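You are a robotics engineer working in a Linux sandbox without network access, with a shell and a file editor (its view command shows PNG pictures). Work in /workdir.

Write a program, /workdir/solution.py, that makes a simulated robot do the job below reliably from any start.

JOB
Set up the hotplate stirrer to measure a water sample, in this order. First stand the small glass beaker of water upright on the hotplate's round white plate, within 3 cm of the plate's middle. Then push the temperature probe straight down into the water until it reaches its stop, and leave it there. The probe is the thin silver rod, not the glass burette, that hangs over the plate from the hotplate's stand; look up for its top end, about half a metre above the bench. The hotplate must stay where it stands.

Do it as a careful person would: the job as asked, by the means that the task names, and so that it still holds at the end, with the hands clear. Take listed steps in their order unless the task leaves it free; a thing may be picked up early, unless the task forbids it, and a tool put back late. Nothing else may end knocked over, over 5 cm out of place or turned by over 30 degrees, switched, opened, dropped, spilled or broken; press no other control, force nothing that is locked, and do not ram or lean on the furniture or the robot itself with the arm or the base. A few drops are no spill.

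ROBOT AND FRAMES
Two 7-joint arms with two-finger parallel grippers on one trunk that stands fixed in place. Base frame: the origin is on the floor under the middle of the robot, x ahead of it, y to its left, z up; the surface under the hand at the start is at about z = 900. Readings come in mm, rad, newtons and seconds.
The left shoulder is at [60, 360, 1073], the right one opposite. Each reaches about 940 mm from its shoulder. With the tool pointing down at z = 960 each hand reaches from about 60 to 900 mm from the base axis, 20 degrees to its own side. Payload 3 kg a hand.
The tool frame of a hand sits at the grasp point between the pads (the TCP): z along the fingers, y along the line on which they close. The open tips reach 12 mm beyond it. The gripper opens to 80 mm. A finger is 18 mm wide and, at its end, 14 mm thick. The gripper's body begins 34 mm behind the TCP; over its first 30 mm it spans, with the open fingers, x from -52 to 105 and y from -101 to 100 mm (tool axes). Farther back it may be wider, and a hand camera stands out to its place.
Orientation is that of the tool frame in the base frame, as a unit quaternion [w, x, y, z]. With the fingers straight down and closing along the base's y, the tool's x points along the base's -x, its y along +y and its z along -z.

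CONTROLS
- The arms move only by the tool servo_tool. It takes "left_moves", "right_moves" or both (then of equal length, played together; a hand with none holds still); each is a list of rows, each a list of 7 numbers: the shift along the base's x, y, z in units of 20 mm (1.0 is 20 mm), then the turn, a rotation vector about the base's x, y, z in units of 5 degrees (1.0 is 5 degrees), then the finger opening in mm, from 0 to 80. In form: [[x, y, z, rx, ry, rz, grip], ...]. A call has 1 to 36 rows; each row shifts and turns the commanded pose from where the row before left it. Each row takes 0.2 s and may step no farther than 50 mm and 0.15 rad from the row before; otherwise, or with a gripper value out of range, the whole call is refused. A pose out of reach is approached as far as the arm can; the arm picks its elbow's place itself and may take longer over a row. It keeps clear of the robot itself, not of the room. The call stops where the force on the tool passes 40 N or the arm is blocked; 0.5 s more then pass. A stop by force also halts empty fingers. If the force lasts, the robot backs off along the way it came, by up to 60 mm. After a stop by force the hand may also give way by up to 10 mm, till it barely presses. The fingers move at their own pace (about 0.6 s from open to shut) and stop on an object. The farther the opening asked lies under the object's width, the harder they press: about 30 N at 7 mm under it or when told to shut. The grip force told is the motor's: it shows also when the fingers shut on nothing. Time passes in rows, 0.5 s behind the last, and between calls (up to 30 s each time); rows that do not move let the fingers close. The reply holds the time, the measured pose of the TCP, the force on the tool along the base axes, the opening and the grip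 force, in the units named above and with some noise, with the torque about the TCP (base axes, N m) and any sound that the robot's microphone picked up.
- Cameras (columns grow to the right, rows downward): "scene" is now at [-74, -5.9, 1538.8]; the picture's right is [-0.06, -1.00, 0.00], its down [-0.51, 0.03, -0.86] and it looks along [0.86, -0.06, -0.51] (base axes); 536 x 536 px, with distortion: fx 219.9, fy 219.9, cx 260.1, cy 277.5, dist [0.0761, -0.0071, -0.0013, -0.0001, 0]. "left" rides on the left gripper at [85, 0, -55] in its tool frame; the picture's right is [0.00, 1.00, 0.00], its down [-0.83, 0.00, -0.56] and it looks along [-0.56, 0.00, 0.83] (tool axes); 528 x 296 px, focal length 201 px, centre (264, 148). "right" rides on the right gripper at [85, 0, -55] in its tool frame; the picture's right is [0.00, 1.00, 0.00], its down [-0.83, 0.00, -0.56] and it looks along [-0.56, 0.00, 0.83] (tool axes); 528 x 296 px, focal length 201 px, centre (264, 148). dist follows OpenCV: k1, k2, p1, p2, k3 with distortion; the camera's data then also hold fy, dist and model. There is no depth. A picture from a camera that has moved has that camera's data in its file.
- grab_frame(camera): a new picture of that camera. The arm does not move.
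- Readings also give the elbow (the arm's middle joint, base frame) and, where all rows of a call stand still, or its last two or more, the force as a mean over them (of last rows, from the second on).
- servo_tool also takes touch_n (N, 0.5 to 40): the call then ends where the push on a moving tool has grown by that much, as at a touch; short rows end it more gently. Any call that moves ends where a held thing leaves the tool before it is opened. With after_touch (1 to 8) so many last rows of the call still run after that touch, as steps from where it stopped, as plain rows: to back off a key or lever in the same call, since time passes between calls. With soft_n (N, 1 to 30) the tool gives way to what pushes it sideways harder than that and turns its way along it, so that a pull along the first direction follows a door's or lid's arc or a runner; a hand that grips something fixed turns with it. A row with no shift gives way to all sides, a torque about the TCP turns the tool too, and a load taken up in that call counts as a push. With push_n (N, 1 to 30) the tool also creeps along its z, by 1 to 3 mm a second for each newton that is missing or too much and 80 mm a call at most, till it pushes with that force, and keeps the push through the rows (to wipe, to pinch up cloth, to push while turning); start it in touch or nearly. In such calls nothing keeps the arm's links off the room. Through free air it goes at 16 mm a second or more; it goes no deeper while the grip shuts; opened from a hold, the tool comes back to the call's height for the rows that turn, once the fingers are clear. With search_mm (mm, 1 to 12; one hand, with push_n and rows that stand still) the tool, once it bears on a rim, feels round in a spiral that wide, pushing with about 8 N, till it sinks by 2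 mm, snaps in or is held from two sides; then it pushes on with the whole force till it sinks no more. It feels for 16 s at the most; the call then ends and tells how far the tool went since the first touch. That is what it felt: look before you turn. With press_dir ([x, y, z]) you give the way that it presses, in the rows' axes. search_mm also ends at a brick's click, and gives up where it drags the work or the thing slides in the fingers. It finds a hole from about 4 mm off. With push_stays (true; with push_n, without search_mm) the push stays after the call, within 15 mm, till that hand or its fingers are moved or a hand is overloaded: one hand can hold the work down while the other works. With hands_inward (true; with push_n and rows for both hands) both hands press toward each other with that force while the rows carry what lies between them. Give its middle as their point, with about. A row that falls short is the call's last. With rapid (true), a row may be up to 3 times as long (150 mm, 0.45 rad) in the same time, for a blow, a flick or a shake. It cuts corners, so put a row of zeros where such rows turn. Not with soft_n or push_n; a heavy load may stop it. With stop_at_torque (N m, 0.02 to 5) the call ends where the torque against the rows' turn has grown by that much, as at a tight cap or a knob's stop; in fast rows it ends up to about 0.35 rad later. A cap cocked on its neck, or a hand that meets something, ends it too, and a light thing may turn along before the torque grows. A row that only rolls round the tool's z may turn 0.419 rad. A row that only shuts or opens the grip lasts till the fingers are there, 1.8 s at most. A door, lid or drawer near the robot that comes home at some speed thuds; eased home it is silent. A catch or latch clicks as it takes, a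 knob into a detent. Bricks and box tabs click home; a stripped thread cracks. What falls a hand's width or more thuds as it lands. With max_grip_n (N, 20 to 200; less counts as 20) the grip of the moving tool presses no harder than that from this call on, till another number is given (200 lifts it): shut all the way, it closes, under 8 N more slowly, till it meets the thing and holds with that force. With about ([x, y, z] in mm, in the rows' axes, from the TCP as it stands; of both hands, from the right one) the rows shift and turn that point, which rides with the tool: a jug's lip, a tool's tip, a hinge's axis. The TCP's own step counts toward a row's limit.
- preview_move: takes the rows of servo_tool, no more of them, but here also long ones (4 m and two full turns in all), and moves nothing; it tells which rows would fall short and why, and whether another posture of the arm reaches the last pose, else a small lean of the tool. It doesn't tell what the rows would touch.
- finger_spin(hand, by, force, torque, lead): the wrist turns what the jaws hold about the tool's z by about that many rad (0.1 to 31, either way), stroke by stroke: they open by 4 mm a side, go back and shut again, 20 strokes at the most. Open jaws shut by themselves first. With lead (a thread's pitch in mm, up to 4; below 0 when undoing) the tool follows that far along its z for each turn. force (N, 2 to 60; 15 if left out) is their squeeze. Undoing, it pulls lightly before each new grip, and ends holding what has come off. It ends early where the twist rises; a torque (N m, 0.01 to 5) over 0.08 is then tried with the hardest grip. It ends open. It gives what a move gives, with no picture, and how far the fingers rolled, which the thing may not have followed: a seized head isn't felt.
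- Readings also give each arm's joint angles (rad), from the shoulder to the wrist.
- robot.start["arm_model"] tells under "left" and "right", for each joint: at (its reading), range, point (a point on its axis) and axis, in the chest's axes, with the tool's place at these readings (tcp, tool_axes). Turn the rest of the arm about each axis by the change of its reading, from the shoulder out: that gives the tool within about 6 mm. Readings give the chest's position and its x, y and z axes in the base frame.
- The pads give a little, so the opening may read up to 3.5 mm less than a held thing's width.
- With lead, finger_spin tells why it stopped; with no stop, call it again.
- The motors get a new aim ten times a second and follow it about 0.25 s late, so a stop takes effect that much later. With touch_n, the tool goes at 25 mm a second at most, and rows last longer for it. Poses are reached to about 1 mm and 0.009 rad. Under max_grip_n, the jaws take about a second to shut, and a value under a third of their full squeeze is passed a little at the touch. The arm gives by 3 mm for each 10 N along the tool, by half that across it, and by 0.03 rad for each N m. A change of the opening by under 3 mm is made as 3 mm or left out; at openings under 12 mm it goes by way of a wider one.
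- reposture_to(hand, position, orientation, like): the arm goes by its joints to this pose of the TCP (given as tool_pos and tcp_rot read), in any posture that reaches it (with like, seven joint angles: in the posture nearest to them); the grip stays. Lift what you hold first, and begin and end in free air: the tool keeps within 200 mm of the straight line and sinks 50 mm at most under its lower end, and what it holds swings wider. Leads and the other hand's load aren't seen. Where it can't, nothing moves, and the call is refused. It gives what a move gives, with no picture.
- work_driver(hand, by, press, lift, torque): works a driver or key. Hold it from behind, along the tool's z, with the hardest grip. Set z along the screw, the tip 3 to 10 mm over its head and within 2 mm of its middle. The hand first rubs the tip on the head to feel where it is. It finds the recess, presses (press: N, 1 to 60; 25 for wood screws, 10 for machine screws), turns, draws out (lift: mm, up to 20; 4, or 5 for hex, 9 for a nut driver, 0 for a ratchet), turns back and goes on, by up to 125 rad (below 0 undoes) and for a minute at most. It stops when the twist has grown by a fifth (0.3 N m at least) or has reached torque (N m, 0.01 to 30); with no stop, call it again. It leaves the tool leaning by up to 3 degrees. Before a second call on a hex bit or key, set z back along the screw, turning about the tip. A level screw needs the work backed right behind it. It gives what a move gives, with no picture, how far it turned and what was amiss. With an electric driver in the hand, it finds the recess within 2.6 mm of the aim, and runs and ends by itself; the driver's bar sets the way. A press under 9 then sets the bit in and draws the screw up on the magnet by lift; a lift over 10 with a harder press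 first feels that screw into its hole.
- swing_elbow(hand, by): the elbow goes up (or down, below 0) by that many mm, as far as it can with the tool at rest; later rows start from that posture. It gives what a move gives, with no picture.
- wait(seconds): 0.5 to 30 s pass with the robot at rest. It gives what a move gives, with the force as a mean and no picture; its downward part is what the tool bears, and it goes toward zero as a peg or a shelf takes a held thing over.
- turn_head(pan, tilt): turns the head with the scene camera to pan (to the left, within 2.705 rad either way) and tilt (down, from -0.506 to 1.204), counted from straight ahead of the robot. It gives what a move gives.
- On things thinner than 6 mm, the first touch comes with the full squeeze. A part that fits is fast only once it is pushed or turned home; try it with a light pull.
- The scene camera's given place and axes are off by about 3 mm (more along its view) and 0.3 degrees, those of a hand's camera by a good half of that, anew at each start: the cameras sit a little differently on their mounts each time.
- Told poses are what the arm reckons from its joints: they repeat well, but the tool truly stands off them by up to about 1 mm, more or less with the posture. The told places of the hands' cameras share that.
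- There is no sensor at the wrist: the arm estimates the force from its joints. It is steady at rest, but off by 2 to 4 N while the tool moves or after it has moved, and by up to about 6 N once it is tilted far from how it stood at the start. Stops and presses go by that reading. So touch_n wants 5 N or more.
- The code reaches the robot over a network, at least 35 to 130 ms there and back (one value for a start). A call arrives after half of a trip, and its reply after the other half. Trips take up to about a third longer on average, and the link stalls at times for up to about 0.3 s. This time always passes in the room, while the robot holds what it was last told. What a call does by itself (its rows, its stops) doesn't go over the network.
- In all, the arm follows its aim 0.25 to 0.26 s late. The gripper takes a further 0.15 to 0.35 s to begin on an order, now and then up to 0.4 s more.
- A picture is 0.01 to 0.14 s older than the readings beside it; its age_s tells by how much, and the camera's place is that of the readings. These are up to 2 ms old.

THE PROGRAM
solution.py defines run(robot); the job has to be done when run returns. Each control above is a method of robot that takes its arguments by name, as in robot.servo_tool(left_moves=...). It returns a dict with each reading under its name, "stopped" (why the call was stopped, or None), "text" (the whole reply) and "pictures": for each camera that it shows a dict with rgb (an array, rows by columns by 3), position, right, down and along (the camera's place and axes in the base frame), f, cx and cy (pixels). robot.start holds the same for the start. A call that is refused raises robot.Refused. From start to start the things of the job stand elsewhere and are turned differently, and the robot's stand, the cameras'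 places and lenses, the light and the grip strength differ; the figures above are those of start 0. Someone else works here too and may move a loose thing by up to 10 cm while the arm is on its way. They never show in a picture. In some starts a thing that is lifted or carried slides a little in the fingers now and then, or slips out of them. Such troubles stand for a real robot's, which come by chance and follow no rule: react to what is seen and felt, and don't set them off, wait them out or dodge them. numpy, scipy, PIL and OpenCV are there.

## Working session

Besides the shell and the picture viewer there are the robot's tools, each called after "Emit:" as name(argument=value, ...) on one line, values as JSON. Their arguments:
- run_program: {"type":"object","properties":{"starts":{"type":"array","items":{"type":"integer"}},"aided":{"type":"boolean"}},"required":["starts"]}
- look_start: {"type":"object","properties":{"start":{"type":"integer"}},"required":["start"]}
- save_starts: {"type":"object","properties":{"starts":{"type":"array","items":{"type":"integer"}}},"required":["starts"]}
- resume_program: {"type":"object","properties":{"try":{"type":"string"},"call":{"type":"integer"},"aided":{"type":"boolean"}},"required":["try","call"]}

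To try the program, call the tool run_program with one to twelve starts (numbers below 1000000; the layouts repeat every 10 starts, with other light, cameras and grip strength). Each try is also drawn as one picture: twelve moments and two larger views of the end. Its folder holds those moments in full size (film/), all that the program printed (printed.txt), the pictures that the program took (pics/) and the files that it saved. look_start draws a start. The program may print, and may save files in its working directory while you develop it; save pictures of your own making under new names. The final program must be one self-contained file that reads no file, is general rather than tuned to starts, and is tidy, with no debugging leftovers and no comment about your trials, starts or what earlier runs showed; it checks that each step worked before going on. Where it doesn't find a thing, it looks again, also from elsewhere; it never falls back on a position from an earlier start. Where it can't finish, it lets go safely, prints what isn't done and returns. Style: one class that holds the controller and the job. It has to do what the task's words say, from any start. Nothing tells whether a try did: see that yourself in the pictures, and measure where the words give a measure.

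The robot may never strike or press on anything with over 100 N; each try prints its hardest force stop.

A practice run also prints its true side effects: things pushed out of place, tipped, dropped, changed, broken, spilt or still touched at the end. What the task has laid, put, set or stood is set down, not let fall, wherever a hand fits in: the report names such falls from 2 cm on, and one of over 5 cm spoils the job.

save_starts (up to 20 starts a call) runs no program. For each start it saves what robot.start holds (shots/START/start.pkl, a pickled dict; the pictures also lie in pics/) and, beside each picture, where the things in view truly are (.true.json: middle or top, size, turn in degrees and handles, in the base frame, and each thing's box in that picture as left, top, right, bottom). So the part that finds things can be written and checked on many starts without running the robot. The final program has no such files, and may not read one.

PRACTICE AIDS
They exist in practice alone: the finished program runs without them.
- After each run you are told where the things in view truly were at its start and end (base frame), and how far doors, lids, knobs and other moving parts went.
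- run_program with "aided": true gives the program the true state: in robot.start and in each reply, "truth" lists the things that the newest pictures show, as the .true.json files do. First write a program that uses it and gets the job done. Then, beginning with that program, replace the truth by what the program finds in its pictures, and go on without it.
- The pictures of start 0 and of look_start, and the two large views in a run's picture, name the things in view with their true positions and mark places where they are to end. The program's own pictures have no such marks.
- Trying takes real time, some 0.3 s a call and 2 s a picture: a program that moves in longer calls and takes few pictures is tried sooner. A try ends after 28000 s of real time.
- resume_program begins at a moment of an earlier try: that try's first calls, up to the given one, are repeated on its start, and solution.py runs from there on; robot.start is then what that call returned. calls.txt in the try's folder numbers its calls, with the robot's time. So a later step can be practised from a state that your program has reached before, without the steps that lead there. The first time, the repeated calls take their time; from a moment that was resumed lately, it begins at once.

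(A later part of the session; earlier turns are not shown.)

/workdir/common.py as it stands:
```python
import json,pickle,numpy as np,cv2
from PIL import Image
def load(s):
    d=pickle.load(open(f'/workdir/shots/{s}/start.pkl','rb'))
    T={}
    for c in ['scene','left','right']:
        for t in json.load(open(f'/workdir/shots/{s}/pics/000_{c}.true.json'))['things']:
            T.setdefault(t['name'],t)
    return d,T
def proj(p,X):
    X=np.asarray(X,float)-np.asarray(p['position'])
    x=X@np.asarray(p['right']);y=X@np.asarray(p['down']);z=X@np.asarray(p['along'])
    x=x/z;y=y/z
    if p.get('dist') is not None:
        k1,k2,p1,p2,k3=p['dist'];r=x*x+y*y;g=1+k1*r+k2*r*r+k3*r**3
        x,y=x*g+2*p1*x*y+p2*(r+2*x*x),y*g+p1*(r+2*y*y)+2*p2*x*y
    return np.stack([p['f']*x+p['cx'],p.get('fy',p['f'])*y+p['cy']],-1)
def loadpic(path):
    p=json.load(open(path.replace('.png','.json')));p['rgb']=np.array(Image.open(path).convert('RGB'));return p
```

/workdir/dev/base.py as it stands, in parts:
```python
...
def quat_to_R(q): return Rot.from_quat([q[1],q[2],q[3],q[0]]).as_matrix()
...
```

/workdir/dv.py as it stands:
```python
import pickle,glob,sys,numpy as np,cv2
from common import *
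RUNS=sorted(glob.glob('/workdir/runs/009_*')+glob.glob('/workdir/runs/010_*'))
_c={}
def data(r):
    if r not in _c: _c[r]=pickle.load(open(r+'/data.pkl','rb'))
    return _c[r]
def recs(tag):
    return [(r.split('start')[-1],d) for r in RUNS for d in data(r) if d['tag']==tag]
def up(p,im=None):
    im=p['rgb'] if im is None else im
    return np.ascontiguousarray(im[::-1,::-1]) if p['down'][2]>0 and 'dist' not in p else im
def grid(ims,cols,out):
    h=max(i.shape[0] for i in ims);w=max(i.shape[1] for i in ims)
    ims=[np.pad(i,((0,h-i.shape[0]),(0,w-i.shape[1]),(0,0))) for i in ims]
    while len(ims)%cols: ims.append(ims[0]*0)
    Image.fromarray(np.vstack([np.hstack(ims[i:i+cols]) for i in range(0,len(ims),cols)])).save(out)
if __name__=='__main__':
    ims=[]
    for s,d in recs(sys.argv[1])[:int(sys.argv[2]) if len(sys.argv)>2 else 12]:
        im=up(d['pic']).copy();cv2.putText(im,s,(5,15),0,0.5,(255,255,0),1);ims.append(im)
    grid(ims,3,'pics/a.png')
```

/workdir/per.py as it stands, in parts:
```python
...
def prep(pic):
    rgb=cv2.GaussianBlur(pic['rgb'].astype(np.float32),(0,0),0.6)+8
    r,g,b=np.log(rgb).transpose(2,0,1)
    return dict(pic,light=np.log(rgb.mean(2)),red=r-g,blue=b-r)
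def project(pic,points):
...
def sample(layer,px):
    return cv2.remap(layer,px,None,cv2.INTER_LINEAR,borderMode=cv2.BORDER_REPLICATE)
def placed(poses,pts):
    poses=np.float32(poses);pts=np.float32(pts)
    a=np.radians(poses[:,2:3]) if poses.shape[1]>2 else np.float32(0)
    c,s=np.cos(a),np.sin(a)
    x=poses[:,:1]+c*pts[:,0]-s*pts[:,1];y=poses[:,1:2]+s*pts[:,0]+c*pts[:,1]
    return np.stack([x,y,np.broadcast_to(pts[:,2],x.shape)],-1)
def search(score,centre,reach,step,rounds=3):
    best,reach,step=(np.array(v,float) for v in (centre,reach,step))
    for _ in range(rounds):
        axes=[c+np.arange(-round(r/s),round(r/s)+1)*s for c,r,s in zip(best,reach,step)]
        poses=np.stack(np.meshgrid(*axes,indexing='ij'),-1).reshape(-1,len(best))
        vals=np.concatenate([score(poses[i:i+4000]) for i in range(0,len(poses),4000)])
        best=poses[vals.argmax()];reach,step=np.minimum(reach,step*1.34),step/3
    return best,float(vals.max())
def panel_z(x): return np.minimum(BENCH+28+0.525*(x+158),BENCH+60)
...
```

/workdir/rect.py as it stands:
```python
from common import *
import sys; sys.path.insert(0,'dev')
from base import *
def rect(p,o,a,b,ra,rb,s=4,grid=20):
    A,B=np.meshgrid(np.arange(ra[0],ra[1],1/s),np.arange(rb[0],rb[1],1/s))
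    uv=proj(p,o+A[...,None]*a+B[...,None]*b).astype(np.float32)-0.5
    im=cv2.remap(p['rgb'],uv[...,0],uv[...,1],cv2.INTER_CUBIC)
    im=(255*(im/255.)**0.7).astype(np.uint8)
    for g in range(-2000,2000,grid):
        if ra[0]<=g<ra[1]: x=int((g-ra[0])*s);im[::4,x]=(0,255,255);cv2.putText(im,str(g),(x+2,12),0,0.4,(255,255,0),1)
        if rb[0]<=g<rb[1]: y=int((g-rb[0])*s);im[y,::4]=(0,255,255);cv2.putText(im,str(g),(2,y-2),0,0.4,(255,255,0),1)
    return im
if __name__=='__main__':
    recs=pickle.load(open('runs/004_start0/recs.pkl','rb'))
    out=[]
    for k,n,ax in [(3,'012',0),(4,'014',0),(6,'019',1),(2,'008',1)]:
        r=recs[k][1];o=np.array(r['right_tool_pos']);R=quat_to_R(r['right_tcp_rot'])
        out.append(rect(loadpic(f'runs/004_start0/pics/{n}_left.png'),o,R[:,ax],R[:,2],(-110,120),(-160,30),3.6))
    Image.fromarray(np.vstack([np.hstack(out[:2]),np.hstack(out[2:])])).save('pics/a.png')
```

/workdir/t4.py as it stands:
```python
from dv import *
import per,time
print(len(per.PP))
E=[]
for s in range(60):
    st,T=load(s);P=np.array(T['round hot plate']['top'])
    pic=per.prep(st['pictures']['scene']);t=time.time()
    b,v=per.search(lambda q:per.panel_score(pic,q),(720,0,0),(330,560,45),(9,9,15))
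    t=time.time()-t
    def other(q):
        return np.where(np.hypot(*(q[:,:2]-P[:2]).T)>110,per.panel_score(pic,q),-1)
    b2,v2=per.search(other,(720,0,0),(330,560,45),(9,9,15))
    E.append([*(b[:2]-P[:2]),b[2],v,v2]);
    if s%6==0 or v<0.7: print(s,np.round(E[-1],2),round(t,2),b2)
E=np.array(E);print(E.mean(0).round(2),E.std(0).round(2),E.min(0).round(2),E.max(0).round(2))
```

```bash
cd /workdir && python3 - <<'EOF'
s=open('per.py').read()
s=s.replace("reach,step=np.minimum(reach,step*1.34),step/3","reach,step=np.minimum(reach,step*2),step/2").replace("rounds=3","rounds=5")
s+='''
def arc(r,z,a0=0,a1=360,n=36):
    a=np.radians(np.linspace(a0,a1,n));return np.column_stack([r*np.cos(a),r*np.sin(a),np.full(n,z)])
def across(pic,layer,poses,curve,gap):
    """values left of, on, right of the curve"""
    px=project(pic,placed(poses,curve))
    t=np.gradient(px,axis=1);n=t[...,::-1]*np.float32([1,-1])
    n*=gap/(np.linalg.norm(n,axis=-1,keepdims=True)+1e-6)
    return [sample(pic[layer],px+k*n) for k in (1,0,-1)]
def panel_line(a,b,n):
    xy=np.linspace(a,b,n);return np.column_stack([xy,panel_z(xy[:,0])])
def edges():
    return dict(
     top_far=(arc(60,PLATE_Z,-110,110,24),'light',0),
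     top_near=(arc(60,PLATE_Z,110,250,16),'light',0),
     side=(arc(60,PLATE_Z-12,120,240,16),'light',1),
     disp_top=(panel_line((-151.5,5),(-151.5,70),8),'light',-1),
     disp_bot=(panel_line((-165,5),(-165,70),8),'light',1),
     disp_l=(panel_line((-163,73),(-154,73),3),'light',1),
     disp_r=(panel_line((-163,2),(-154,2),3),'light',-1),
     split=(panel_line((-145,14.5),(-103,14.5),6),'red',1),
     left=(panel_line((-145,78),(-103,78),6),'light',1),
     right=(panel_line((-145,-77),(-103,-77),6),'light',-1),
     ptop=(panel_line((-99,-70),(-99,70),12),'light',-1),
     pbot=(panel_line((-148.5,-70),(-148.5,70),12),'light',1))
'''
open('per.py','w').write(s)
EOF
sed -i 's/(330,560,45),(9,9,15)/(330,560,30),(9,9,10)/g' t4.py; python3 t4.py | tail -1
cat > t6.py <<'EOF'
from dv import *
import per
# per-edge normal offset (mm in the horizontal plane) against truth
E=per.edges()
for tag in ['survey','survey2','plate1','pre','down']:
  print(tag)
  for name,(c,layer,sg) in E.items():
    offs=[];con=[]
    for s,d in recs(tag):
        pic=per.prep(d['pic']);P=d['P'][:2]
        t=np.gradient(c[:,:2],axis=0);n=np.column_stack([-t[:,1],t[:,0],0*t[:,0]]);n/=np.linalg.norm(n,axis=1,keepdims=True)
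        o=np.arange(-5,5.01,0.25);v=[]
        for k in o:
            l,m,r=per.across(pic,layer,[P],c+k*n,1.0);x=l-r
            v.append((np.abs(x) if sg==0 else sg*x).mean())
        offs.append(o[np.argmax(v)]);con.append(max(v))
    print('  %-9s off %.2f sd %.2f  contrast %.2f min %.2f'%(name,np.median(offs),np.std(offs),np.mean(con),np.min(con)))
EOF
python3 t6.py
```

```text
[-5.8  -7.36 -2.11  0.81  0.47] [5.01 7.2  2.49 0.03 0.02] [-19.44 -20.69  -6.25   0.74   0.4 ] [ 5.19 16.44  6.25  0.86  0.51]
survey
  top_far   off -5.00 sd 0.41  contrast 0.18 min 0.05
  top_near  off -5.00 sd 0.89  contrast 0.33 min 0.17
  side      off -5.00 sd 0.00  contrast 0.36 min -0.01
  disp_top  off 1.50 sd 1.95  contrast 1.77 min 1.28
  disp_bot  off -0.12 sd 1.61  contrast 1.84 min 1.46
  disp_l    off -0.38 sd 1.73  contrast 1.30 min 0.89
  disp_r    off 1.00 sd 1.34  contrast 1.26 min 0.82
  split     off 1.00 sd 1.72  contrast 0.48 min 0.43
  left      off 2.62 sd 1.76  contrast 0.87 min 0.59
  right     off 0.12 sd 1.54  contrast 1.03 min 0.58
  ptop      off 1.25 sd 1.96  contrast 1.03 min 0.77
  pbot      off -0.12 sd 1.58  contrast 0.73 min 0.49
survey2
  top_far   off -5.00 sd 0.65  contrast 0.13 min 0.06
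  top_near  off -4.62 sd 1.59  contrast 0.33 min 0.17
  side      off -5.00 sd 0.00  contrast 0.39 min 0.05
  disp_top  off 1.00 sd 2.13  contrast 1.81 min 1.30
  disp_bot  off -1.00 sd 1.52  contrast 1.84 min 1.47
  disp_l    off -0.25 sd 1.63  contrast 1.31 min 0.94
  disp_r    off 0.62 sd 1.48  contrast 1.28 min 0.85
  split     off 0.50 sd 1.61  contrast 0.36 min 0.13
  left      off 3.25 sd 1.70  contrast 0.69 min 0.07
  right     off -0.38 sd 1.79  contrast 1.01 min 0.15
  ptop      off 2.12 sd 2.31  contrast 0.69 min 0.33
  pbot      off -0.12 sd 1.97  contrast 0.71 min 0.54
plate1
  top_far   off -5.00 sd 0.87  contrast 0.16 min 0.06
  top_near  off -5.00 sd 0.97  contrast 0.31 min 0.14
  side      off -5.00 sd 2.57  contrast 0.18 min 0.00
  disp_top  off -5.00 sd 2.81  contrast 0.07 min 0.00
  disp_bot  off 2.12 sd 2.74  contrast 0.00 min 0.00
  disp_l    off 4.62 sd 3.58  contrast 0.27 min -0.00
  disp_r    off 0.00 sd 2.10  contrast 0.03 min -0.01
  split     off 0.75 sd 1.47  contrast 0.48 min 0.39
  left      off 3.00 sd 1.62  contrast 0.95 min 0.63
  right     off -0.75 sd 1.55  contrast 1.09 min 0.73
  ptop      off 0.88 sd 1.33  contrast 1.08 min 0.83
  pbot      off -2.50 sd 2.56  contrast 0.23 min 0.00
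pre
  top_far   off -4.25 sd 1.65  contrast 0.16 min 0.08
  top_near  off -3.38 sd 4.09  contrast 0.41 min 0.27
  side      off -5.00 sd 1.87  contrast 0.47 min 0.04
  disp_top  off 1.88 sd 3.67  contrast 1.35 min 0.59
  disp_bot  off -2.38 sd 2.38  contrast 1.23 min 0.66
  disp_l    off -0.50 sd 2.12  contrast 1.02 min 0.18
  disp_r    off 0.00 sd 1.80  contrast 0.91 min 0.12
  split     off 0.12 sd 2.01  contrast 0.44 min 0.28
  left      off 3.25 sd 1.85  contrast 0.83 min 0.55
  right     off 0.25 sd 2.13  contrast 1.08 min 0.63
  ptop      off 4.62 sd 2.91  contrast 0.64 min 0.02
  pbot      off 1.00 sd 3.27  contrast 0.63 min 0.20
down
  top_far   off -3.88 sd 2.11  contrast 0.09 min 0.05
  top_near  off -4.50 sd 2.63  contrast 0.22 min 0.09
  side      off -4.88 sd 0.66  contrast 0.05 min -0.00
  disp_top  off -5.00 sd 0.00  contrast 0.00 min 0.00
  disp_bot  off -5.00 sd 0.00  contrast 0.00 min 0.00
  disp_l    off -5.00 sd 0.00  contrast 0.00 min 0.00
  disp_r    off -5.00 sd 0.00  contrast 0.00 min 0.00
  split     off -0.25 sd 2.15  contrast 0.00 min 0.00
  left      off -2.25 sd 1.77  contrast 0.00 min 0.00
  right     off -2.12 sd 1.85  contrast 0.00 min 0.00
  ptop      off -0.75 sd 2.02  contrast 0.00 min 0.00
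  pbot      off -5.00 sd 0.00  contrast 0.00 min 0.00
```

```bash
cd /workdir && cat > t7.py <<'EOF'
from dv import *
from rect import rect
ims=[]
for tag,z in [('survey',983),('survey2',983),('plate1',983),('down',983)]:
    L=[]
    for s,d in recs(tag):
        P=d['P']*[1,1,0]+[0,0.5,z]
        im=rect(d['pic'],P,np.array([0,-1.,0]),np.array([-1.,0,0]),(-90,90),(-80,100),3,grid=1000).astype(float)
        L.append(im*120/im.mean())
    im=np.clip(np.mean(L,0),0,255).astype(np.uint8)
    for r in (60,65,70): 
        for a in np.radians(np.arange(0,360,4)): im[int(240+3*r*np.sin(a)),int(270+3*r*np.cos(a))]=(0,255,255)
    ims.append(im)
for tag in ['down','pre']:
    L=[]
    for s,d in recs(tag):
        P=d['P']*[1,1,0]+[-65,0.5,983]
        im=rect(d['pic'],P,np.array([0,-1.,0]),np.array([0,0,-1.]),(-50,50),(-20,60),5.4,grid=10).astype(float)
        L.append(im*120/im.mean())
    ims.append(np.clip(np.mean(L,0),0,255).astype(np.uint8))
grid(ims,3,'pics/a.png')
EOF
python3 t7.py
```

```text
(no output)
```

View /workdir/pics/a.png

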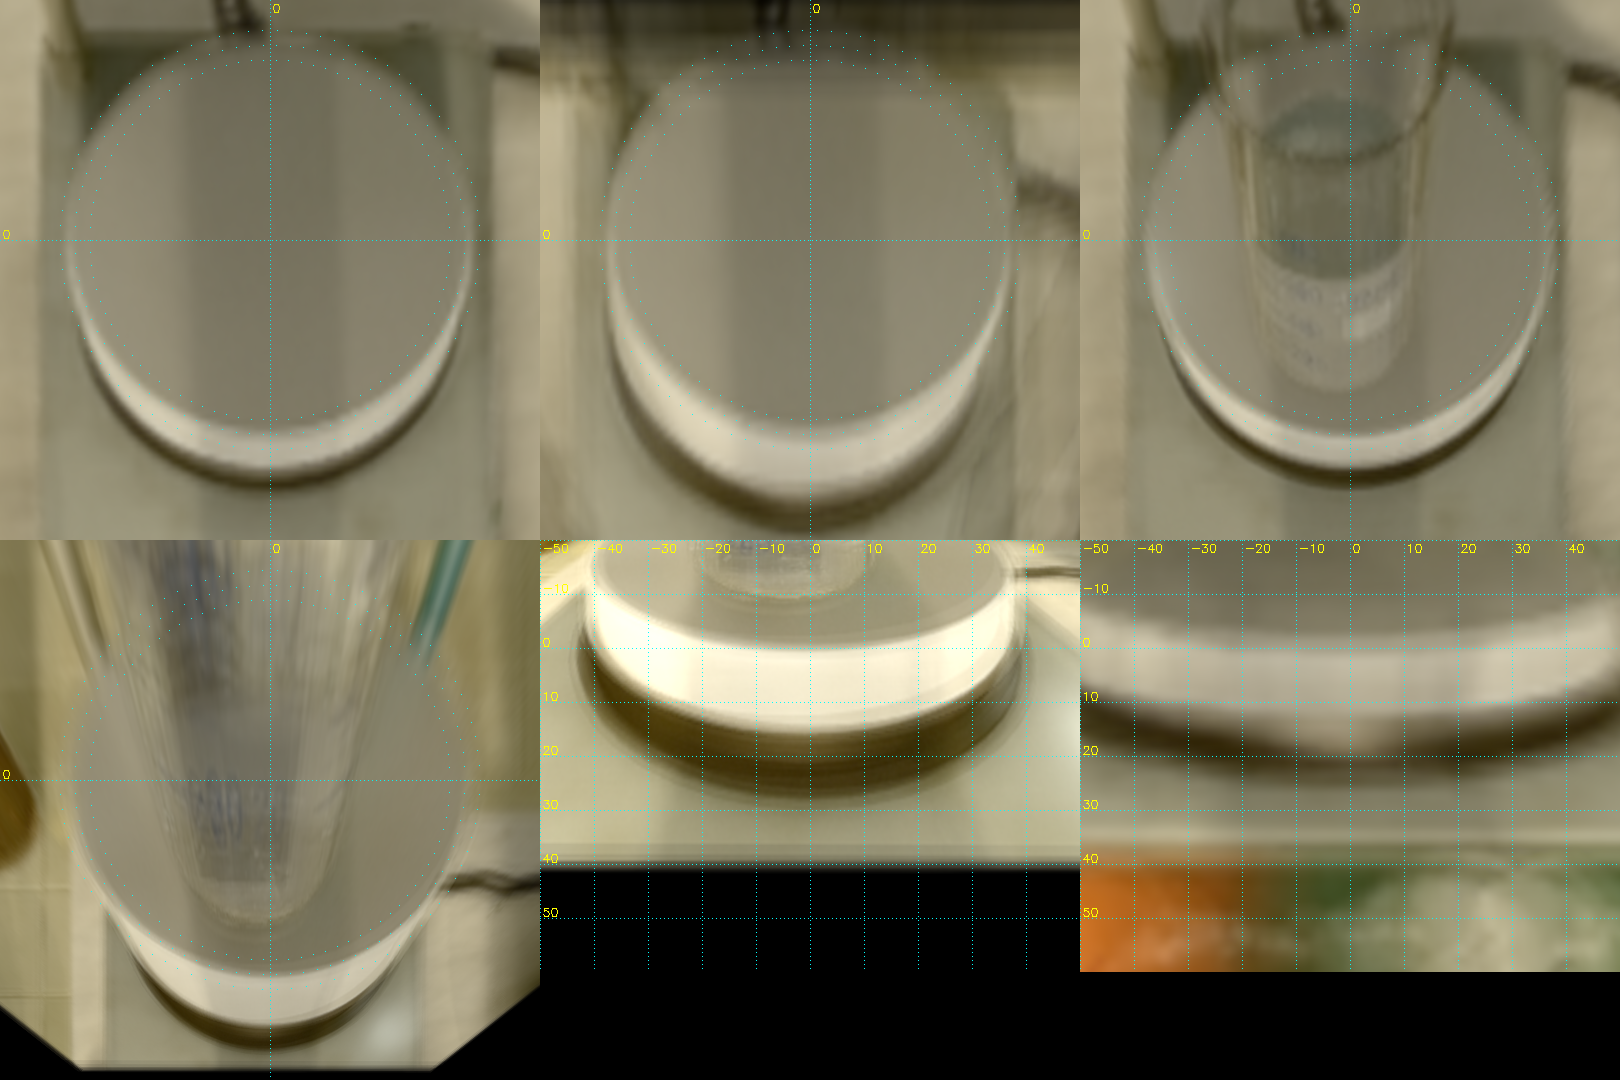

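```bash
cd /workdir && cat > t8.py <<'EOF'
from dv import *
from rect import rect
def toolpic(p):
    a=np.array([-0.5617,0,0.8274]);return dict(p,position=np.array([85.,0,-55]),right=np.array([0,1.,0]),along=a,down=np.array([-a[2],0,a[0]]))
if __name__=='__main__':
    st,T=load(0);p=st['pictures']['right']
    from base import quat_to_R
    R=quat_to_R(st['right_tcp_rot']);print(R.T@(np.array(p['position'])-st['right_tool_pos']),R.T@p['along'],R.T@p['down'],R.T@p['right'],p['f'])
    ims=[]
    for k,tag in [(3,'probe3'),(4,'survey'),(6,'survey')]:
        s,d=recs(tag)[k]
        ims.append(rect(toolpic(d['pic']),np.array([9.,0,0]),np.array([0,1.,0]),np.array([0,0,-1.]),(-100,100),(-20,50),7,grid=10))
    grid(ims,1,'pics/a.png')
EOF
python3 t8.py
```

```text
[ 85.1   -0.07 -55.2 ] [-0.56  0.    0.83] [-0.83  0.   -0.56] [ 0.  1. -0.] 201.4
```

View /workdir/pics/a.png

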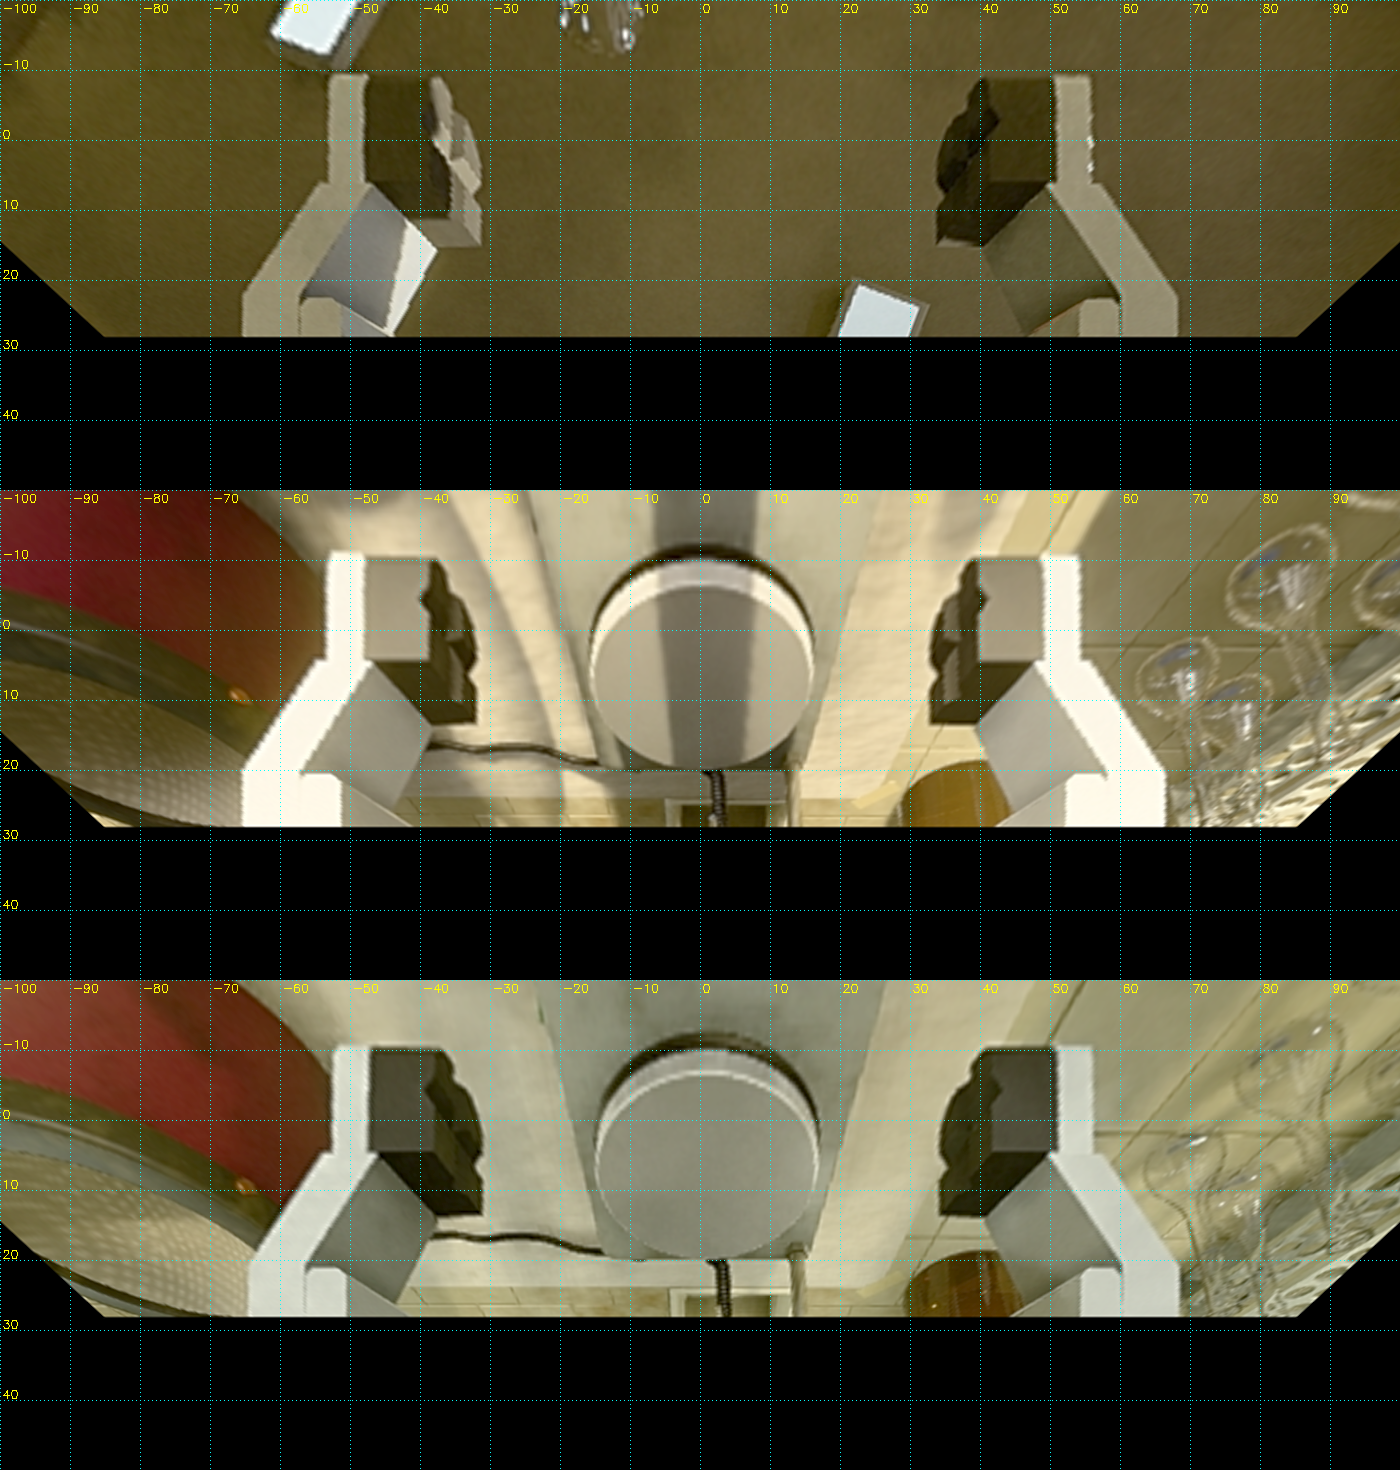

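```bash
cd /workdir && cat >> per.py <<'EOF'
# ---- fingers
FINGER=[(49,-4.5),(49,10.3),(54,10.3),(54,-4.5)]
def seg(a,b,n=6):
    return np.linspace(a,b,n+2)[1:-1]
def finger_edges(w=80):
    out=[]
    for s in (1,-1):
        for a,b in [((9,-5),(9,10.3)),((9,10.3),(14,10.3)),((14,10.3),(14,-5)),((15.3,-5),(26,-21.5)),((26,-21.5),(26,-27)),((18,-21),(8,-5.5))]:
            yz=seg(a,b) if s>0 else seg(b,a)
            out.append(np.column_stack([np.full(len(yz),9),s*(w/2+yz[:,0]),yz[:,1]]))
    return out
def across3(pic,layer,pts,gap):
    px=project(pic,pts)
    t=np.gradient(px,axis=1);n=t[...,::-1]*np.float32([1,-1])
    n*=gap/(np.linalg.norm(n,axis=-1,keepdims=True)+1e-6)
    return [sample(pic[layer],px+k*n) for k in (1,0,-1)]
def finger_score(pic,shifts,w):
    t=0
    for c in finger_edges(w):
        l,_,r=across3(pic,'light',c[None]+shifts[:,None],1.0)
        t=t+np.tanh((l-r)/0.6).mean(1)
    return t/12
EOF
cat > t9.py <<'EOF'
from dv import *
from t8 import toolpic
import per
for h in ['right','left']:
    O=[]
    for s in range(60):
        st,T=load(s);pic=per.prep(toolpic(st['pictures'][h]))
        sg=np.sign(per.finger_score(pic,np.zeros((1,3)),80)[0])
        b,v=per.search(lambda q:-per.finger_score(pic,q,80),(0,0,0),(7,7,7),(1,1,1),4)
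        b2,v2=per.search(lambda q:per.finger_score(pic,q,80),(0,0,0),(7,7,7),(1,1,1),4)
        O.append([*b,v,*b2,v2])
    O=np.array(O);print(h,O.mean(0).round(2),O.std(0).round(2),O.min(0).round(2),O.max(0).round(2),sep='\n')
EOF
python3 t9.py
```

```text
right
[ 0.38 -0.06 -0.85  0.51 -4.66  1.17  2.85  0.29]
[1.22 1.17 1.92 0.09 3.95 2.94 3.6  0.03]
[-2.62 -3.25 -6.    0.27 -9.5  -6.   -5.38  0.2 ]
[3.38 3.12 3.5  0.77 6.5  7.   8.5  0.33]
left
[ 0.49 -0.02 -1.02  0.64 -2.84  0.91  1.51  0.3 ]
[1.47 1.16 1.77 0.11 5.11 3.67 3.92 0.03]
[-3.12 -2.25 -5.12  0.38 -9.62 -7.5  -5.62  0.22]
[4.12 2.5  2.88 0.87 7.62 7.88 7.   0.36]
```

```bash
cd /workdir && cat >> per.py <<'EOF'
OUTLINE=np.array([(9,-5),(9,10.3),(14,10.3),(14,-5),(15.3,-5),(26,-21.5),(26,-27),(18,-21),(8,-5.5)])
def finger_score2(pic,shifts,w,segs):
    t=0
    for s in (1,-1):
        for a,b in segs:
            yz=seg(a,b)
            c=np.column_stack([np.full(len(yz),9),s*(w/2+yz[:,0]),yz[:,1]])
            l,_,r=across3(pic,'light',c[None]+shifts[:,None],1.0)
            t=t+np.abs(np.tanh((l-r)/0.6)).mean(1)
    return t/(2*len(segs))
EOF
cat > t10.py <<'EOF'
from dv import *
from t8 import toolpic
import per
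segs=np.array([((9,-5),(9,10.3)),((5,10.3),(14,10.3)),((14,10.3),(14,-5)),((15.3,-5),(26,-21.5)),((26,-21.5),(26,-27)),((18,-21),(8,-5.5))],float)
pics=[per.prep(toolpic(load(s)[0]['pictures'][h])) for s in range(60) for h in ['right','left']]
for it in range(3):
    O=np.array([np.r_[per.search(lambda q:per.finger_score2(p,q,80,segs),(0,0,0),(6,6,6),(1,1,1),4)] for p in pics])
    m=O[:,:3].mean(0);print('mean',m.round(2),'sd',O.std(0).round(2),'score',O[:,3].min().round(2),O[:,3].mean().round(2))
    sh=O[:,:3]-m*(it==0)*0
    # refit every segment's normal offset and tilt with the shifts centred
    new=segs.copy()
    for k,(a,b) in enumerate(segs):
        t=(b-a)/np.linalg.norm(b-a);n=np.array([-t[1],t[0]]);best=-1
        for da in np.arange(-1.6,1.61,0.2):
            for db in da+np.arange(-0.8,0.81,0.4):
                sg=[(a+da*n,b+db*n)]
                v=np.mean([per.finger_score2(p,(o-m)[None],80,sg)[0] for p,o in zip(pics[::3],O[::3,:3])])
                if v>best: best=v;new[k]=sg[0]
    segs=new;print(segs.round(1).tolist())
np.save('dev/segs.npy',segs)
for r in RUNS:
    print(r[-8:],*[per.search(lambda q:per.finger_score2(per.prep(toolpic(d['pic'])),q,80,segs),(0,0,0),(6,6,6),(1,1,1),4)[0].round(1) for d in data(r) if d['tag'] in('survey','survey2','pre','probe1','probe3')])
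EOF
time python3 t10.py
```

```text
mean [ 0.42 -0.04 -1.04] sd [1.36 1.17 1.8  0.09] score 0.43 0.63
[[[9.0, -5.0], [8.6, 10.3]], [[5.0, 9.1], [14.0, 9.9]], [[14.2, 10.3], [14.2, -5.0]], [[15.1, -5.1], [26.2, -21.4]], [[26.4, -21.5], [26.4, -27.0]], [[17.8, -21.1], [7.5, -5.8]]]
mean [ 0.1  -0.03 -0.1 ] sd [1.37 1.17 1.85 0.09] score 0.47 0.65
[[[9.0, -5.0], [8.6, 10.3]], [[5.0, 9.1], [14.0, 9.9]], [[14.2, 10.3], [14.2, -5.0]], [[15.1, -5.1], [26.2, -21.4]], [[26.6, -21.5], [26.6, -27.0]], [[17.8, -21.1], [7.5, -5.8]]]
mean [-0.01 -0.03  0.05] sd [1.37 1.17 1.85 0.09] score 0.48 0.65
[[[9.0, -5.0], [9.0, 10.3]], [[5.0, 9.1], [14.0, 9.9]], [[14.2, 10.3], [14.2, -5.0]], [[15.1, -5.1], [26.2, -21.4]], [[26.6, -21.5], [26.6, -27.0]], [[17.8, -21.1], [7.5, -5.8]]]
9_start1 [ 0.  -3.4  1.8] [ 0.  -3.4  1.6] [ 0.1 -3.4  1.4] [-0.2 -3.4  2.2] [-0.2 -3.4  1.5]
9_start4 [0.2 1.1 1.4] [0.4 1.1 1.2] [0.4 1.1 1.1] [0.2 1.1 1.4] [0.2 1.1 1.2]
0_start2 [-0.5  0.  -0.1] [-0.6  0.   0. ] [-0.5  0.  -0.1] [-1.1 -0.1  0.4] [-1.  -0.1  0.2]
_start20 [ 0.5  1.2 -0.5] [ 0.6  1.2 -0.8] [ 0.4  1.2 -0.2] [ 0.5  1.4 -1. ] [ 0.4  1.4 -0.4]
0_start3 [-0.6  0.5  1.9] [-0.5  0.4  1.8] [-0.6  0.5  1.8] [-0.9  0.5  2. ] [-0.9  0.5  1.9]
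_start37 [ 1.1  0.1 -5.1] [ 1.1  0.1 -5.1] [ 1.1  0.1 -5.1] [ 0.8  0.  -4.6] [ 0.8  0.  -4.8]
_start45 [0.1 1.9 1. ] [0.1 1.8 1. ] [0.  1.9 1.2] [0.1 1.8 1.2] [0.1 1.9 1.2]
_start48 [-0.4  0.9  1.5] [-0.2  0.8  1.4] [-0.5  0.8  1.5] [-0.5  0.8  1.8] [-0.4  0.9  1.4]
0_start5 [ 0.2 -0.6 -2.6] [ 0.2 -0.6 -2.5] [ 0.4 -0.6 -2.5] [ 0.2 -0.8 -2.6] [ 0.1 -0.6 -2.6]
_start53 [-0.5  0.6 -0.8] [-0.4  0.6 -1. ] [-0.5  0.6 -0.8] [-0.6  0.6 -0.5] [-0.5  0.6 -0.9]
0_start6 [1.4 0.5 1.9] [1.4 0.5 1.9] [1.4 0.5 1.9] [1.2 0.5 2.1] [1.2 0.5 1.9]
0_start7 [-0.8 -0.2  0.5] [-0.8 -0.2  0.4] [-0.8 -0.2  0.4] [-1.1 -0.1  0.6] [-1.1 -0.1  0.6]
0_start8 [ 0.  -0.5  1.1] [ 0.  -0.6  1.1] [ 0.  -0.5  1.1] [ 0.  -0.6  1.1] [ 0.  -0.6  1. ]
0_start9 [-2.5  3.2  1. ] [-2.4  3.2  0.9] [-2.4  3.2  0.8] [-2.6  3.1  1.4] [-2.5  3.2  1. ]
real	0m20.555s
user	0m20.204s
sys	0m0.544s
```

```bash
cd /workdir && cat > cal.py <<'EOF'
from dv import *
from t8 import toolpic
import per
SEGS=np.array([[[9.0, -5.0], [9.0, 10.3]], [[5.0, 9.1], [14.0, 9.9]], [[14.2, 10.3], [14.2, -5.0]], [[15.1, -5.1], [26.2, -21.4]], [[26.6, -21.5], [26.6, -27.0]], [[17.8, -21.1], [7.5, -5.8]]])
_s={}
def shift(s):
    if s not in _s:
        d=dict(recs('survey'))[s]
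        _s[s]=per.search(lambda q:per.finger_score2(per.prep(toolpic(d['pic'])),q,80,SEGS),(0,0,0),(6,6,6),(1,1,1),4)[0]
    return _s[s]
def cal(s,p,on=True):
    p=per.prep(p)
    if on:
        r,d,a=(np.array(p[k]) for k in('right','down','along'))
        R=np.column_stack([-0.8274*d-0.5617*a,r,-0.5617*d+0.8274*a])
        p['position']=np.array(p['position'])-R@shift(s)
    return p
def foot(d):
    t=d['T']['small glass beaker'];return np.array(t['centre'],float)-[0,0,36]
EOF
python3 - <<'EOF'
s=open('/workdir/per.py').read()
s=s.replace("top_far=(arc(60,PLATE_Z,","top_far=(arc(67,PLATE_Z,").replace("top_near=(arc(60,","top_near=(arc(66,").replace("side=(arc(60,PLATE_Z-12","side=(arc(67.5,PLATE_Z-13")
open('/workdir/per.py','w').write(s)
s=open('/workdir/t6.py').read()
s=s.replace("from dv import *","from cal import *").replace("per.prep(d['pic'])","cal(s,d['pic'])").replace("['survey','survey2','plate1','pre','down']","['survey','survey2','plate1']")
open('/workdir/t6.py','w').write(s)
EOF
python3 t6.py
```

```text
survey
  top_far   off -1.25 sd 1.36  contrast 0.41 min 0.25
  top_near  off 1.75 sd 0.79  contrast 0.40 min 0.29
  side      off -0.75 sd 0.75  contrast 1.28 min 0.83
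  disp_top  off 1.12 sd 1.23  contrast 1.80 min 1.32
  disp_bot  off -0.88 sd 1.36  contrast 1.86 min 1.47
  disp_l    off -0.88 sd 0.67  contrast 1.34 min 0.95
  disp_r    off 0.62 sd 0.81  contrast 1.31 min 0.88
  split     off 0.00 sd 0.68  contrast 0.49 min 0.43
  left      off 2.12 sd 0.59  contrast 0.88 min 0.64
  right     off -0.38 sd 0.70  contrast 1.03 min 0.64
  ptop      off 1.00 sd 0.96  contrast 1.03 min 0.78
  pbot      off -0.12 sd 1.02  contrast 0.73 min 0.50
survey2
  top_far   off -1.62 sd 1.13  contrast 0.29 min 0.18
  top_near  off 1.62 sd 1.17  contrast 0.41 min 0.31
  side      off -1.12 sd 1.11  contrast 1.25 min 0.83
  disp_top  off 1.12 sd 1.32  contrast 1.83 min 1.48
  disp_bot  off -1.50 sd 1.22  contrast 1.86 min 1.50
  disp_l    off -1.00 sd 0.67  contrast 1.34 min 1.04
  disp_r    off 0.50 sd 0.68  contrast 1.34 min 0.98
  split     off 0.25 sd 0.66  contrast 0.37 min 0.14
  left      off 2.75 sd 0.56  contrast 0.71 min 0.09
  right     off -0.50 sd 0.77  contrast 1.01 min 0.21
  ptop      off 1.62 sd 1.26  contrast 0.71 min 0.32
  pbot      off -0.50 sd 1.36  contrast 0.71 min 0.54
plate1
  top_far   off -1.00 sd 0.72  contrast 0.35 min 0.26
  top_near  off 0.88 sd 0.59  contrast 0.40 min 0.29
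  side      off -0.50 sd 0.62  contrast 1.33 min 0.91
  disp_top  off -5.00 sd 2.87  contrast 0.06 min 0.00
  disp_bot  off 1.75 sd 2.79  contrast 0.00 min 0.00
  disp_l    off 5.00 sd 0.00  contrast 0.33 min 0.06
  disp_r    off -0.25 sd 1.75  contrast 0.03 min -0.01
  split     off 0.00 sd 0.53  contrast 0.48 min 0.40
  left      off 2.50 sd 0.60  contrast 0.95 min 0.68
  right     off -1.00 sd 0.63  contrast 1.09 min 0.78
  ptop      off 0.75 sd 0.68  contrast 1.08 min 0.84
  pbot      off -2.38 sd 3.16  contrast 0.24 min 0.00
```

```bash
cd /workdir && cat > t11.py <<'EOF'
from cal import *
# profile study: which radius/height explains the rim valley and the water edge
for name,layer,kind,rs,zs,a in [('rim near','light','valley',np.arange(23,29.1,.5),np.arange(66,75.1,1),(70,290)),('water','light','edge',np.arange(20,26.1,.5),np.arange(30,46.1,1),(0,350)),('water','blue','edge',np.arange(20,26.1,.5),np.arange(30,46.1,1),(0,350))]:
    tot=0
    for tag in ['survey','survey2','pre','pre2','plate1','plate2']:
        M=np.zeros((len(rs),len(zs)))
        for s,d in recs(tag):
            p=cal(s,d['pic']);F=foot(d)+[0,0.5,0]
            for i,r in enumerate(rs):
                for j,z in enumerate(zs):
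                    l,m,rr=per.across(p,layer,[F[:2]],per.arc(r,F[2]+z,*a,30),2.0 if kind=='valley' else 1.2)
                    M[i,j]+=np.tanh(((l+rr)/2-m if kind=='valley' else (rr-l)*(1 if layer=='light' else -3))/0.2).mean()/14
        i,j=np.unravel_index(M.argmax(),M.shape);print(name,layer,tag,rs[i],zs[j],M.max().round(2),M.min().round(2));tot=tot+M
    i,j=np.unravel_index(tot.argmax(),M.shape);print('  all',rs[i],zs[j])
EOF
time python3 t11.py
```

```text
rim near light survey 25.0 70.0 0.8 -0.71
rim near light survey2 25.5 70.0 0.72 -0.59
rim near light pre 25.5 69.0 0.58 -0.49
rim near light pre2 23.5 74.0 0.22 -0.19
rim near light plate1 26.0 70.0 0.46 -0.32
rim near light plate2 26.5 71.0 0.4 -0.41
  all 25.5 69.0
water light survey 25.0 34.0 0.41 -0.48
water light survey2 23.5 41.0 0.63 -0.03
water light pre 23.5 40.0 0.52 -0.1
water light pre2 23.5 41.0 0.42 -0.17
water light plate1 23.5 40.0 0.45 -0.08
water light plate2 23.0 40.0 0.49 -0.21
  all 23.5 41.0
water blue survey 21.5 44.0 0.63 0.15
water blue survey2 20.0 46.0 0.36 -0.33
water blue pre 23.0 43.0 0.4 -0.08
water blue pre2 23.5 42.0 0.4 -0.05
water blue plate1 22.5 43.0 0.21 -0.32
water blue plate2 20.0 41.0 0.35 -0.21
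  all 21.0 44.0
real	0m4.938s
user	0m5.079s
sys	0m0.064s
```

```bash
cd /workdir && cat >> per.py <<'EOF'
def beaker_feats(pic,poses,z):
    to=np.degrees(np.arctan2(*(np.array(pic['position'][:2])-np.mean(poses,0)[:2])[::-1]))
    F=[]
    l,m,r=across(pic,'light',poses,arc(25.5,z+69.5,0,350,36),2.0)
    v=np.tanh((np.minimum(l,r)-m)/0.12);F.append(v.mean(1))
    v=np.tanh(((l+r)/2-m)/0.2);F.append(v.mean(1))
    c=arc(23.5,z+41,0,345,24)
    l,m,r=across(pic,'light',poses,c,1.5);F.append(np.tanh((r-l)/0.15).mean(1))
    l,m,r=across(pic,'blue',poses,arc(22.5,z+42,0,345,24),2.5);F.append(np.tanh((l-r)/0.06).mean(1))
    return np.stack(F,1)
EOF
cat > t12.py <<'EOF'
from cal import *
import time
X={}
for tag in ['survey','survey2','pre','pre2','plate1','plate2']:
    X[tag]=[]
    for s,d in recs(tag):
        p=cal(s,d['pic']);F=foot(d)+[0,0.5,0]
        R={'survey':(150,260),'survey2':(130,160),'pre':(60,120),'pre2':(30,60)}.get(tag,(60,60))
        c=F[:2] if 'plate' not in tag else d['P'][:2]
        g=np.stack(np.meshgrid(np.arange(-R[0],R[0],2.)+.7,np.arange(-R[1],R[1],2.)+.7,indexing='ij'),-1).reshape(-1,2)+c
        f=np.concatenate([per.beaker_feats(p,g[i:i+4000],F[2]) for i in range(0,len(g),4000)])
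        X[tag].append((s,g-F[:2],f))
pickle.dump(X,open('dev/X.pkl','wb'))
EOF
cat > t13.py <<'EOF'
import pickle,numpy as np
X=pickle.load(open('dev/X.pkl','rb'))
for w in [(1,0,0,0),(0,1,0,0),(0,0,1,0),(0,0,0,1),(1,0,1,1),(0,1,1,1),(0,1,1,.5),(0,1,1,0)]:
    print(w);w=np.array(w)/sum(w)
    for tag,L in X.items():
        t=[];f=[];e=[]
        for s,g,F in L:
            v=F@w;d=np.hypot(*g.T);t.append(v[d<5].max());f.append(v[d>10].max());e.append(g[v.argmax()])
        t,f,e=map(np.array,(t,f,e))
        print('  %-8s true min %.2f mean %.2f false max %.2f mean %.2f margin min %.2f  err max %.1f'%(tag,t.min(),t.mean(),f.max(),f.mean(),(t-f).min(),np.hypot(*e.T).max()))
EOF
time python3 t12.py; python3 t13.py
```

```text
(1, 0, 0, 0)
  survey   true min 0.41 mean 0.67 false max 0.13 mean 0.08 margin min 0.32  err max 1.8
  survey2  true min 0.10 mean 0.25 false max 0.11 mean 0.07 margin min -0.00  err max 109.1
  pre      true min -0.12 mean 0.09 false max 0.11 mean 0.01 margin min -0.13  err max 114.9
  pre2     true min -0.46 mean -0.22 false max 0.28 mean -0.00 margin min -0.46  err max 62.6
  plate1   true min -0.26 mean 0.06 false max 0.06 mean 0.02 margin min -0.24  err max 65.7
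  plate2   true min -0.19 mean 0.03 false max 0.05 mean 0.01 margin min -0.18  err max 93.8
(0, 1, 0, 0)
  survey   true min 0.62 mean 0.78 false max 0.53 mean 0.50 margin min 0.10  err max 1.8
  survey2  true min 0.36 mean 0.46 false max 0.54 mean 0.45 margin min -0.12  err max 135.7
  pre      true min 0.25 mean 0.40 false max 0.46 mean 0.38 margin min -0.21  err max 68.2
  pre2     true min -0.16 mean 0.13 false max 0.53 mean 0.36 margin min -0.45  err max 33.3
  plate1   true min 0.21 mean 0.33 false max 0.42 mean 0.33 margin min -0.13  err max 58.3
  plate2   true min 0.22 mean 0.35 false max 0.44 mean 0.32 margin min -0.11  err max 28.3
(0, 0, 1, 0)
  survey   true min -0.01 mean 0.47 false max 0.89 mean 0.81 margin min -0.90  err max 174.1
  survey2  true min 0.61 mean 0.74 false max 0.89 mean 0.77 margin min -0.18  err max 139.3
  pre      true min 0.59 mean 0.70 false max 0.69 mean 0.58 margin min -0.08  err max 51.8
  pre2     true min 0.11 mean 0.55 false max 0.80 mean 0.59 margin min -0.37  err max 64.5
  plate1   true min 0.47 mean 0.64 false max 0.87 mean 0.71 margin min -0.41  err max 97.4
  plate2   true min 0.30 mean 0.57 false max 0.78 mean 0.70 margin min -0.46  err max 69.0
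(0, 0, 0, 1)
  survey   true min 0.62 mean 0.88 false max 0.85 mean 0.79 margin min -0.13  err max 158.5
  survey2  true min 0.36 mean 0.61 false max 0.79 mean 0.68 margin min -0.44  err max 149.1
  pre      true min 0.42 mean 0.55 false max 0.75 mean 0.58 margin min -0.29  err max 93.6
  pre2     true min 0.50 mean 0.65 false max 0.81 mean 0.69 margin min -0.24  err max 65.3
  plate1   true min -0.15 mean 0.28 false max 0.70 mean 0.64 margin min -0.83  err max 85.6
  plate2   true min 0.14 mean 0.43 false max 0.81 mean 0.63 margin min -0.43  err max 68.2
(1, 0, 1, 1)
  survey   true min 0.51 mean 0.61 false max 0.30 mean 0.21 margin min 0.29  err max 3.0
  survey2  true min 0.31 mean 0.40 false max 0.39 mean 0.20 margin min 0.07  err max 1.8
  pre      true min 0.31 mean 0.42 false max 0.23 mean 0.16 margin min 0.14  err max 3.0
  pre2     true min 0.13 mean 0.25 false max 0.33 mean 0.13 margin min -0.10  err max 65.3
  plate1   true min 0.09 mean 0.21 false max 0.17 mean 0.13 margin min -0.06  err max 69.7
  plate2   true min 0.05 mean 0.23 false max 0.21 mean 0.13 margin min -0.10  err max 53.5
(0, 1, 1, 1)
  survey   true min 0.58 mean 0.66 false max 0.46 mean 0.35 margin min 0.20  err max 3.0
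  survey2  true min 0.38 mean 0.47 false max 0.51 mean 0.32 margin min 0.01  err max 4.9
  pre      true min 0.43 mean 0.53 false max 0.34 mean 0.26 margin min 0.14  err max 3.0
  pre2     true min 0.25 mean 0.39 false max 0.49 mean 0.27 margin min -0.09  err max 65.3
  plate1   true min 0.22 mean 0.30 false max 0.33 mean 0.26 margin min -0.10  err max 54.7
  plate2   true min 0.20 mean 0.34 false max 0.32 mean 0.25 margin min -0.11  err max 49.3
(0, 1, 1, 0.5)
  survey   true min 0.53 mean 0.62 false max 0.48 mean 0.34 margin min 0.14  err max 3.0
  survey2  true min 0.42 mean 0.52 false max 0.48 mean 0.34 margin min 0.08  err max 1.8
  pre      true min 0.42 mean 0.53 false max 0.30 mean 0.26 margin min 0.17  err max 3.0
  pre2     true min 0.22 mean 0.35 false max 0.45 mean 0.28 margin min -0.09  err max 64.5
  plate1   true min 0.27 mean 0.34 false max 0.32 mean 0.26 margin min -0.02  err max 31.8
  plate2   true min 0.22 mean 0.38 false max 0.32 mean 0.24 margin min -0.06  err max 45.3
(0, 1, 1, 0)
  survey   true min 0.44 mean 0.57 false max 0.56 mean 0.50 margin min -0.12  err max 147.0
  survey2  true min 0.48 mean 0.59 false max 0.52 mean 0.43 margin min 0.03  err max 1.8
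  pre      true min 0.42 mean 0.54 false max 0.42 mean 0.33 margin min 0.10  err max 3.0
  pre2     true min 0.15 mean 0.31 false max 0.49 mean 0.36 margin min -0.24  err max 64.5
  plate1   true min 0.30 mean 0.40 false max 0.46 mean 0.37 margin min -0.15  err max 89.4
  plate2   true min 0.23 mean 0.43 false max 0.44 mean 0.37 margin min -0.10  err max 67.8
real	0m5.274s
user	0m5.489s
sys	0m0.219s
```

```bash
cd /workdir && cat > t14.py <<'EOF'
from cal import *
ims=[];im2=[];im3=[]
for tag in ['survey2','pre','pre2','plate1','plate2']:
    L=[];G=[]
    for s,d in recs(tag):
        p=cal(s,d['pic']);F=foot(d)+[0,0.5,0]
        v=F+[0,0,45]-p['position'];v/=np.linalg.norm(v);a=np.cross(v,[0,0,1]);a/=np.linalg.norm(a);b=np.cross(v,a)
        A,B=np.meshgrid(np.arange(-40,40,.25),np.arange(-55,55,.25))
        px=per.project(p,F+[0,0,40]+A[...,None]*a+B[...,None]*b)
        l=per.sample(p['light'],px);bl=per.sample(p['blue'],px)
        hp=p['light']-cv2.GaussianBlur(p['light'],(0,0),2.5)
        L.append(np.dstack([l-np.median(l),bl-np.median(bl),np.tanh(per.sample(hp,px)/0.08)]))
    M=np.median(L,0);M[...,2]=np.mean(L,0)[...,2]
    g=lambda x,k:np.repeat(np.clip(128+x*k,0,255).astype(np.uint8)[...,None],3,2)
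    ims.append(g(M[...,0],200));im2.append(g(M[...,1],600));im3.append(g(M[...,2],128))
grid(ims+im2+im3,5,'pics/a.png')
EOF
python3 t14.py
```

```text
(no output)
```

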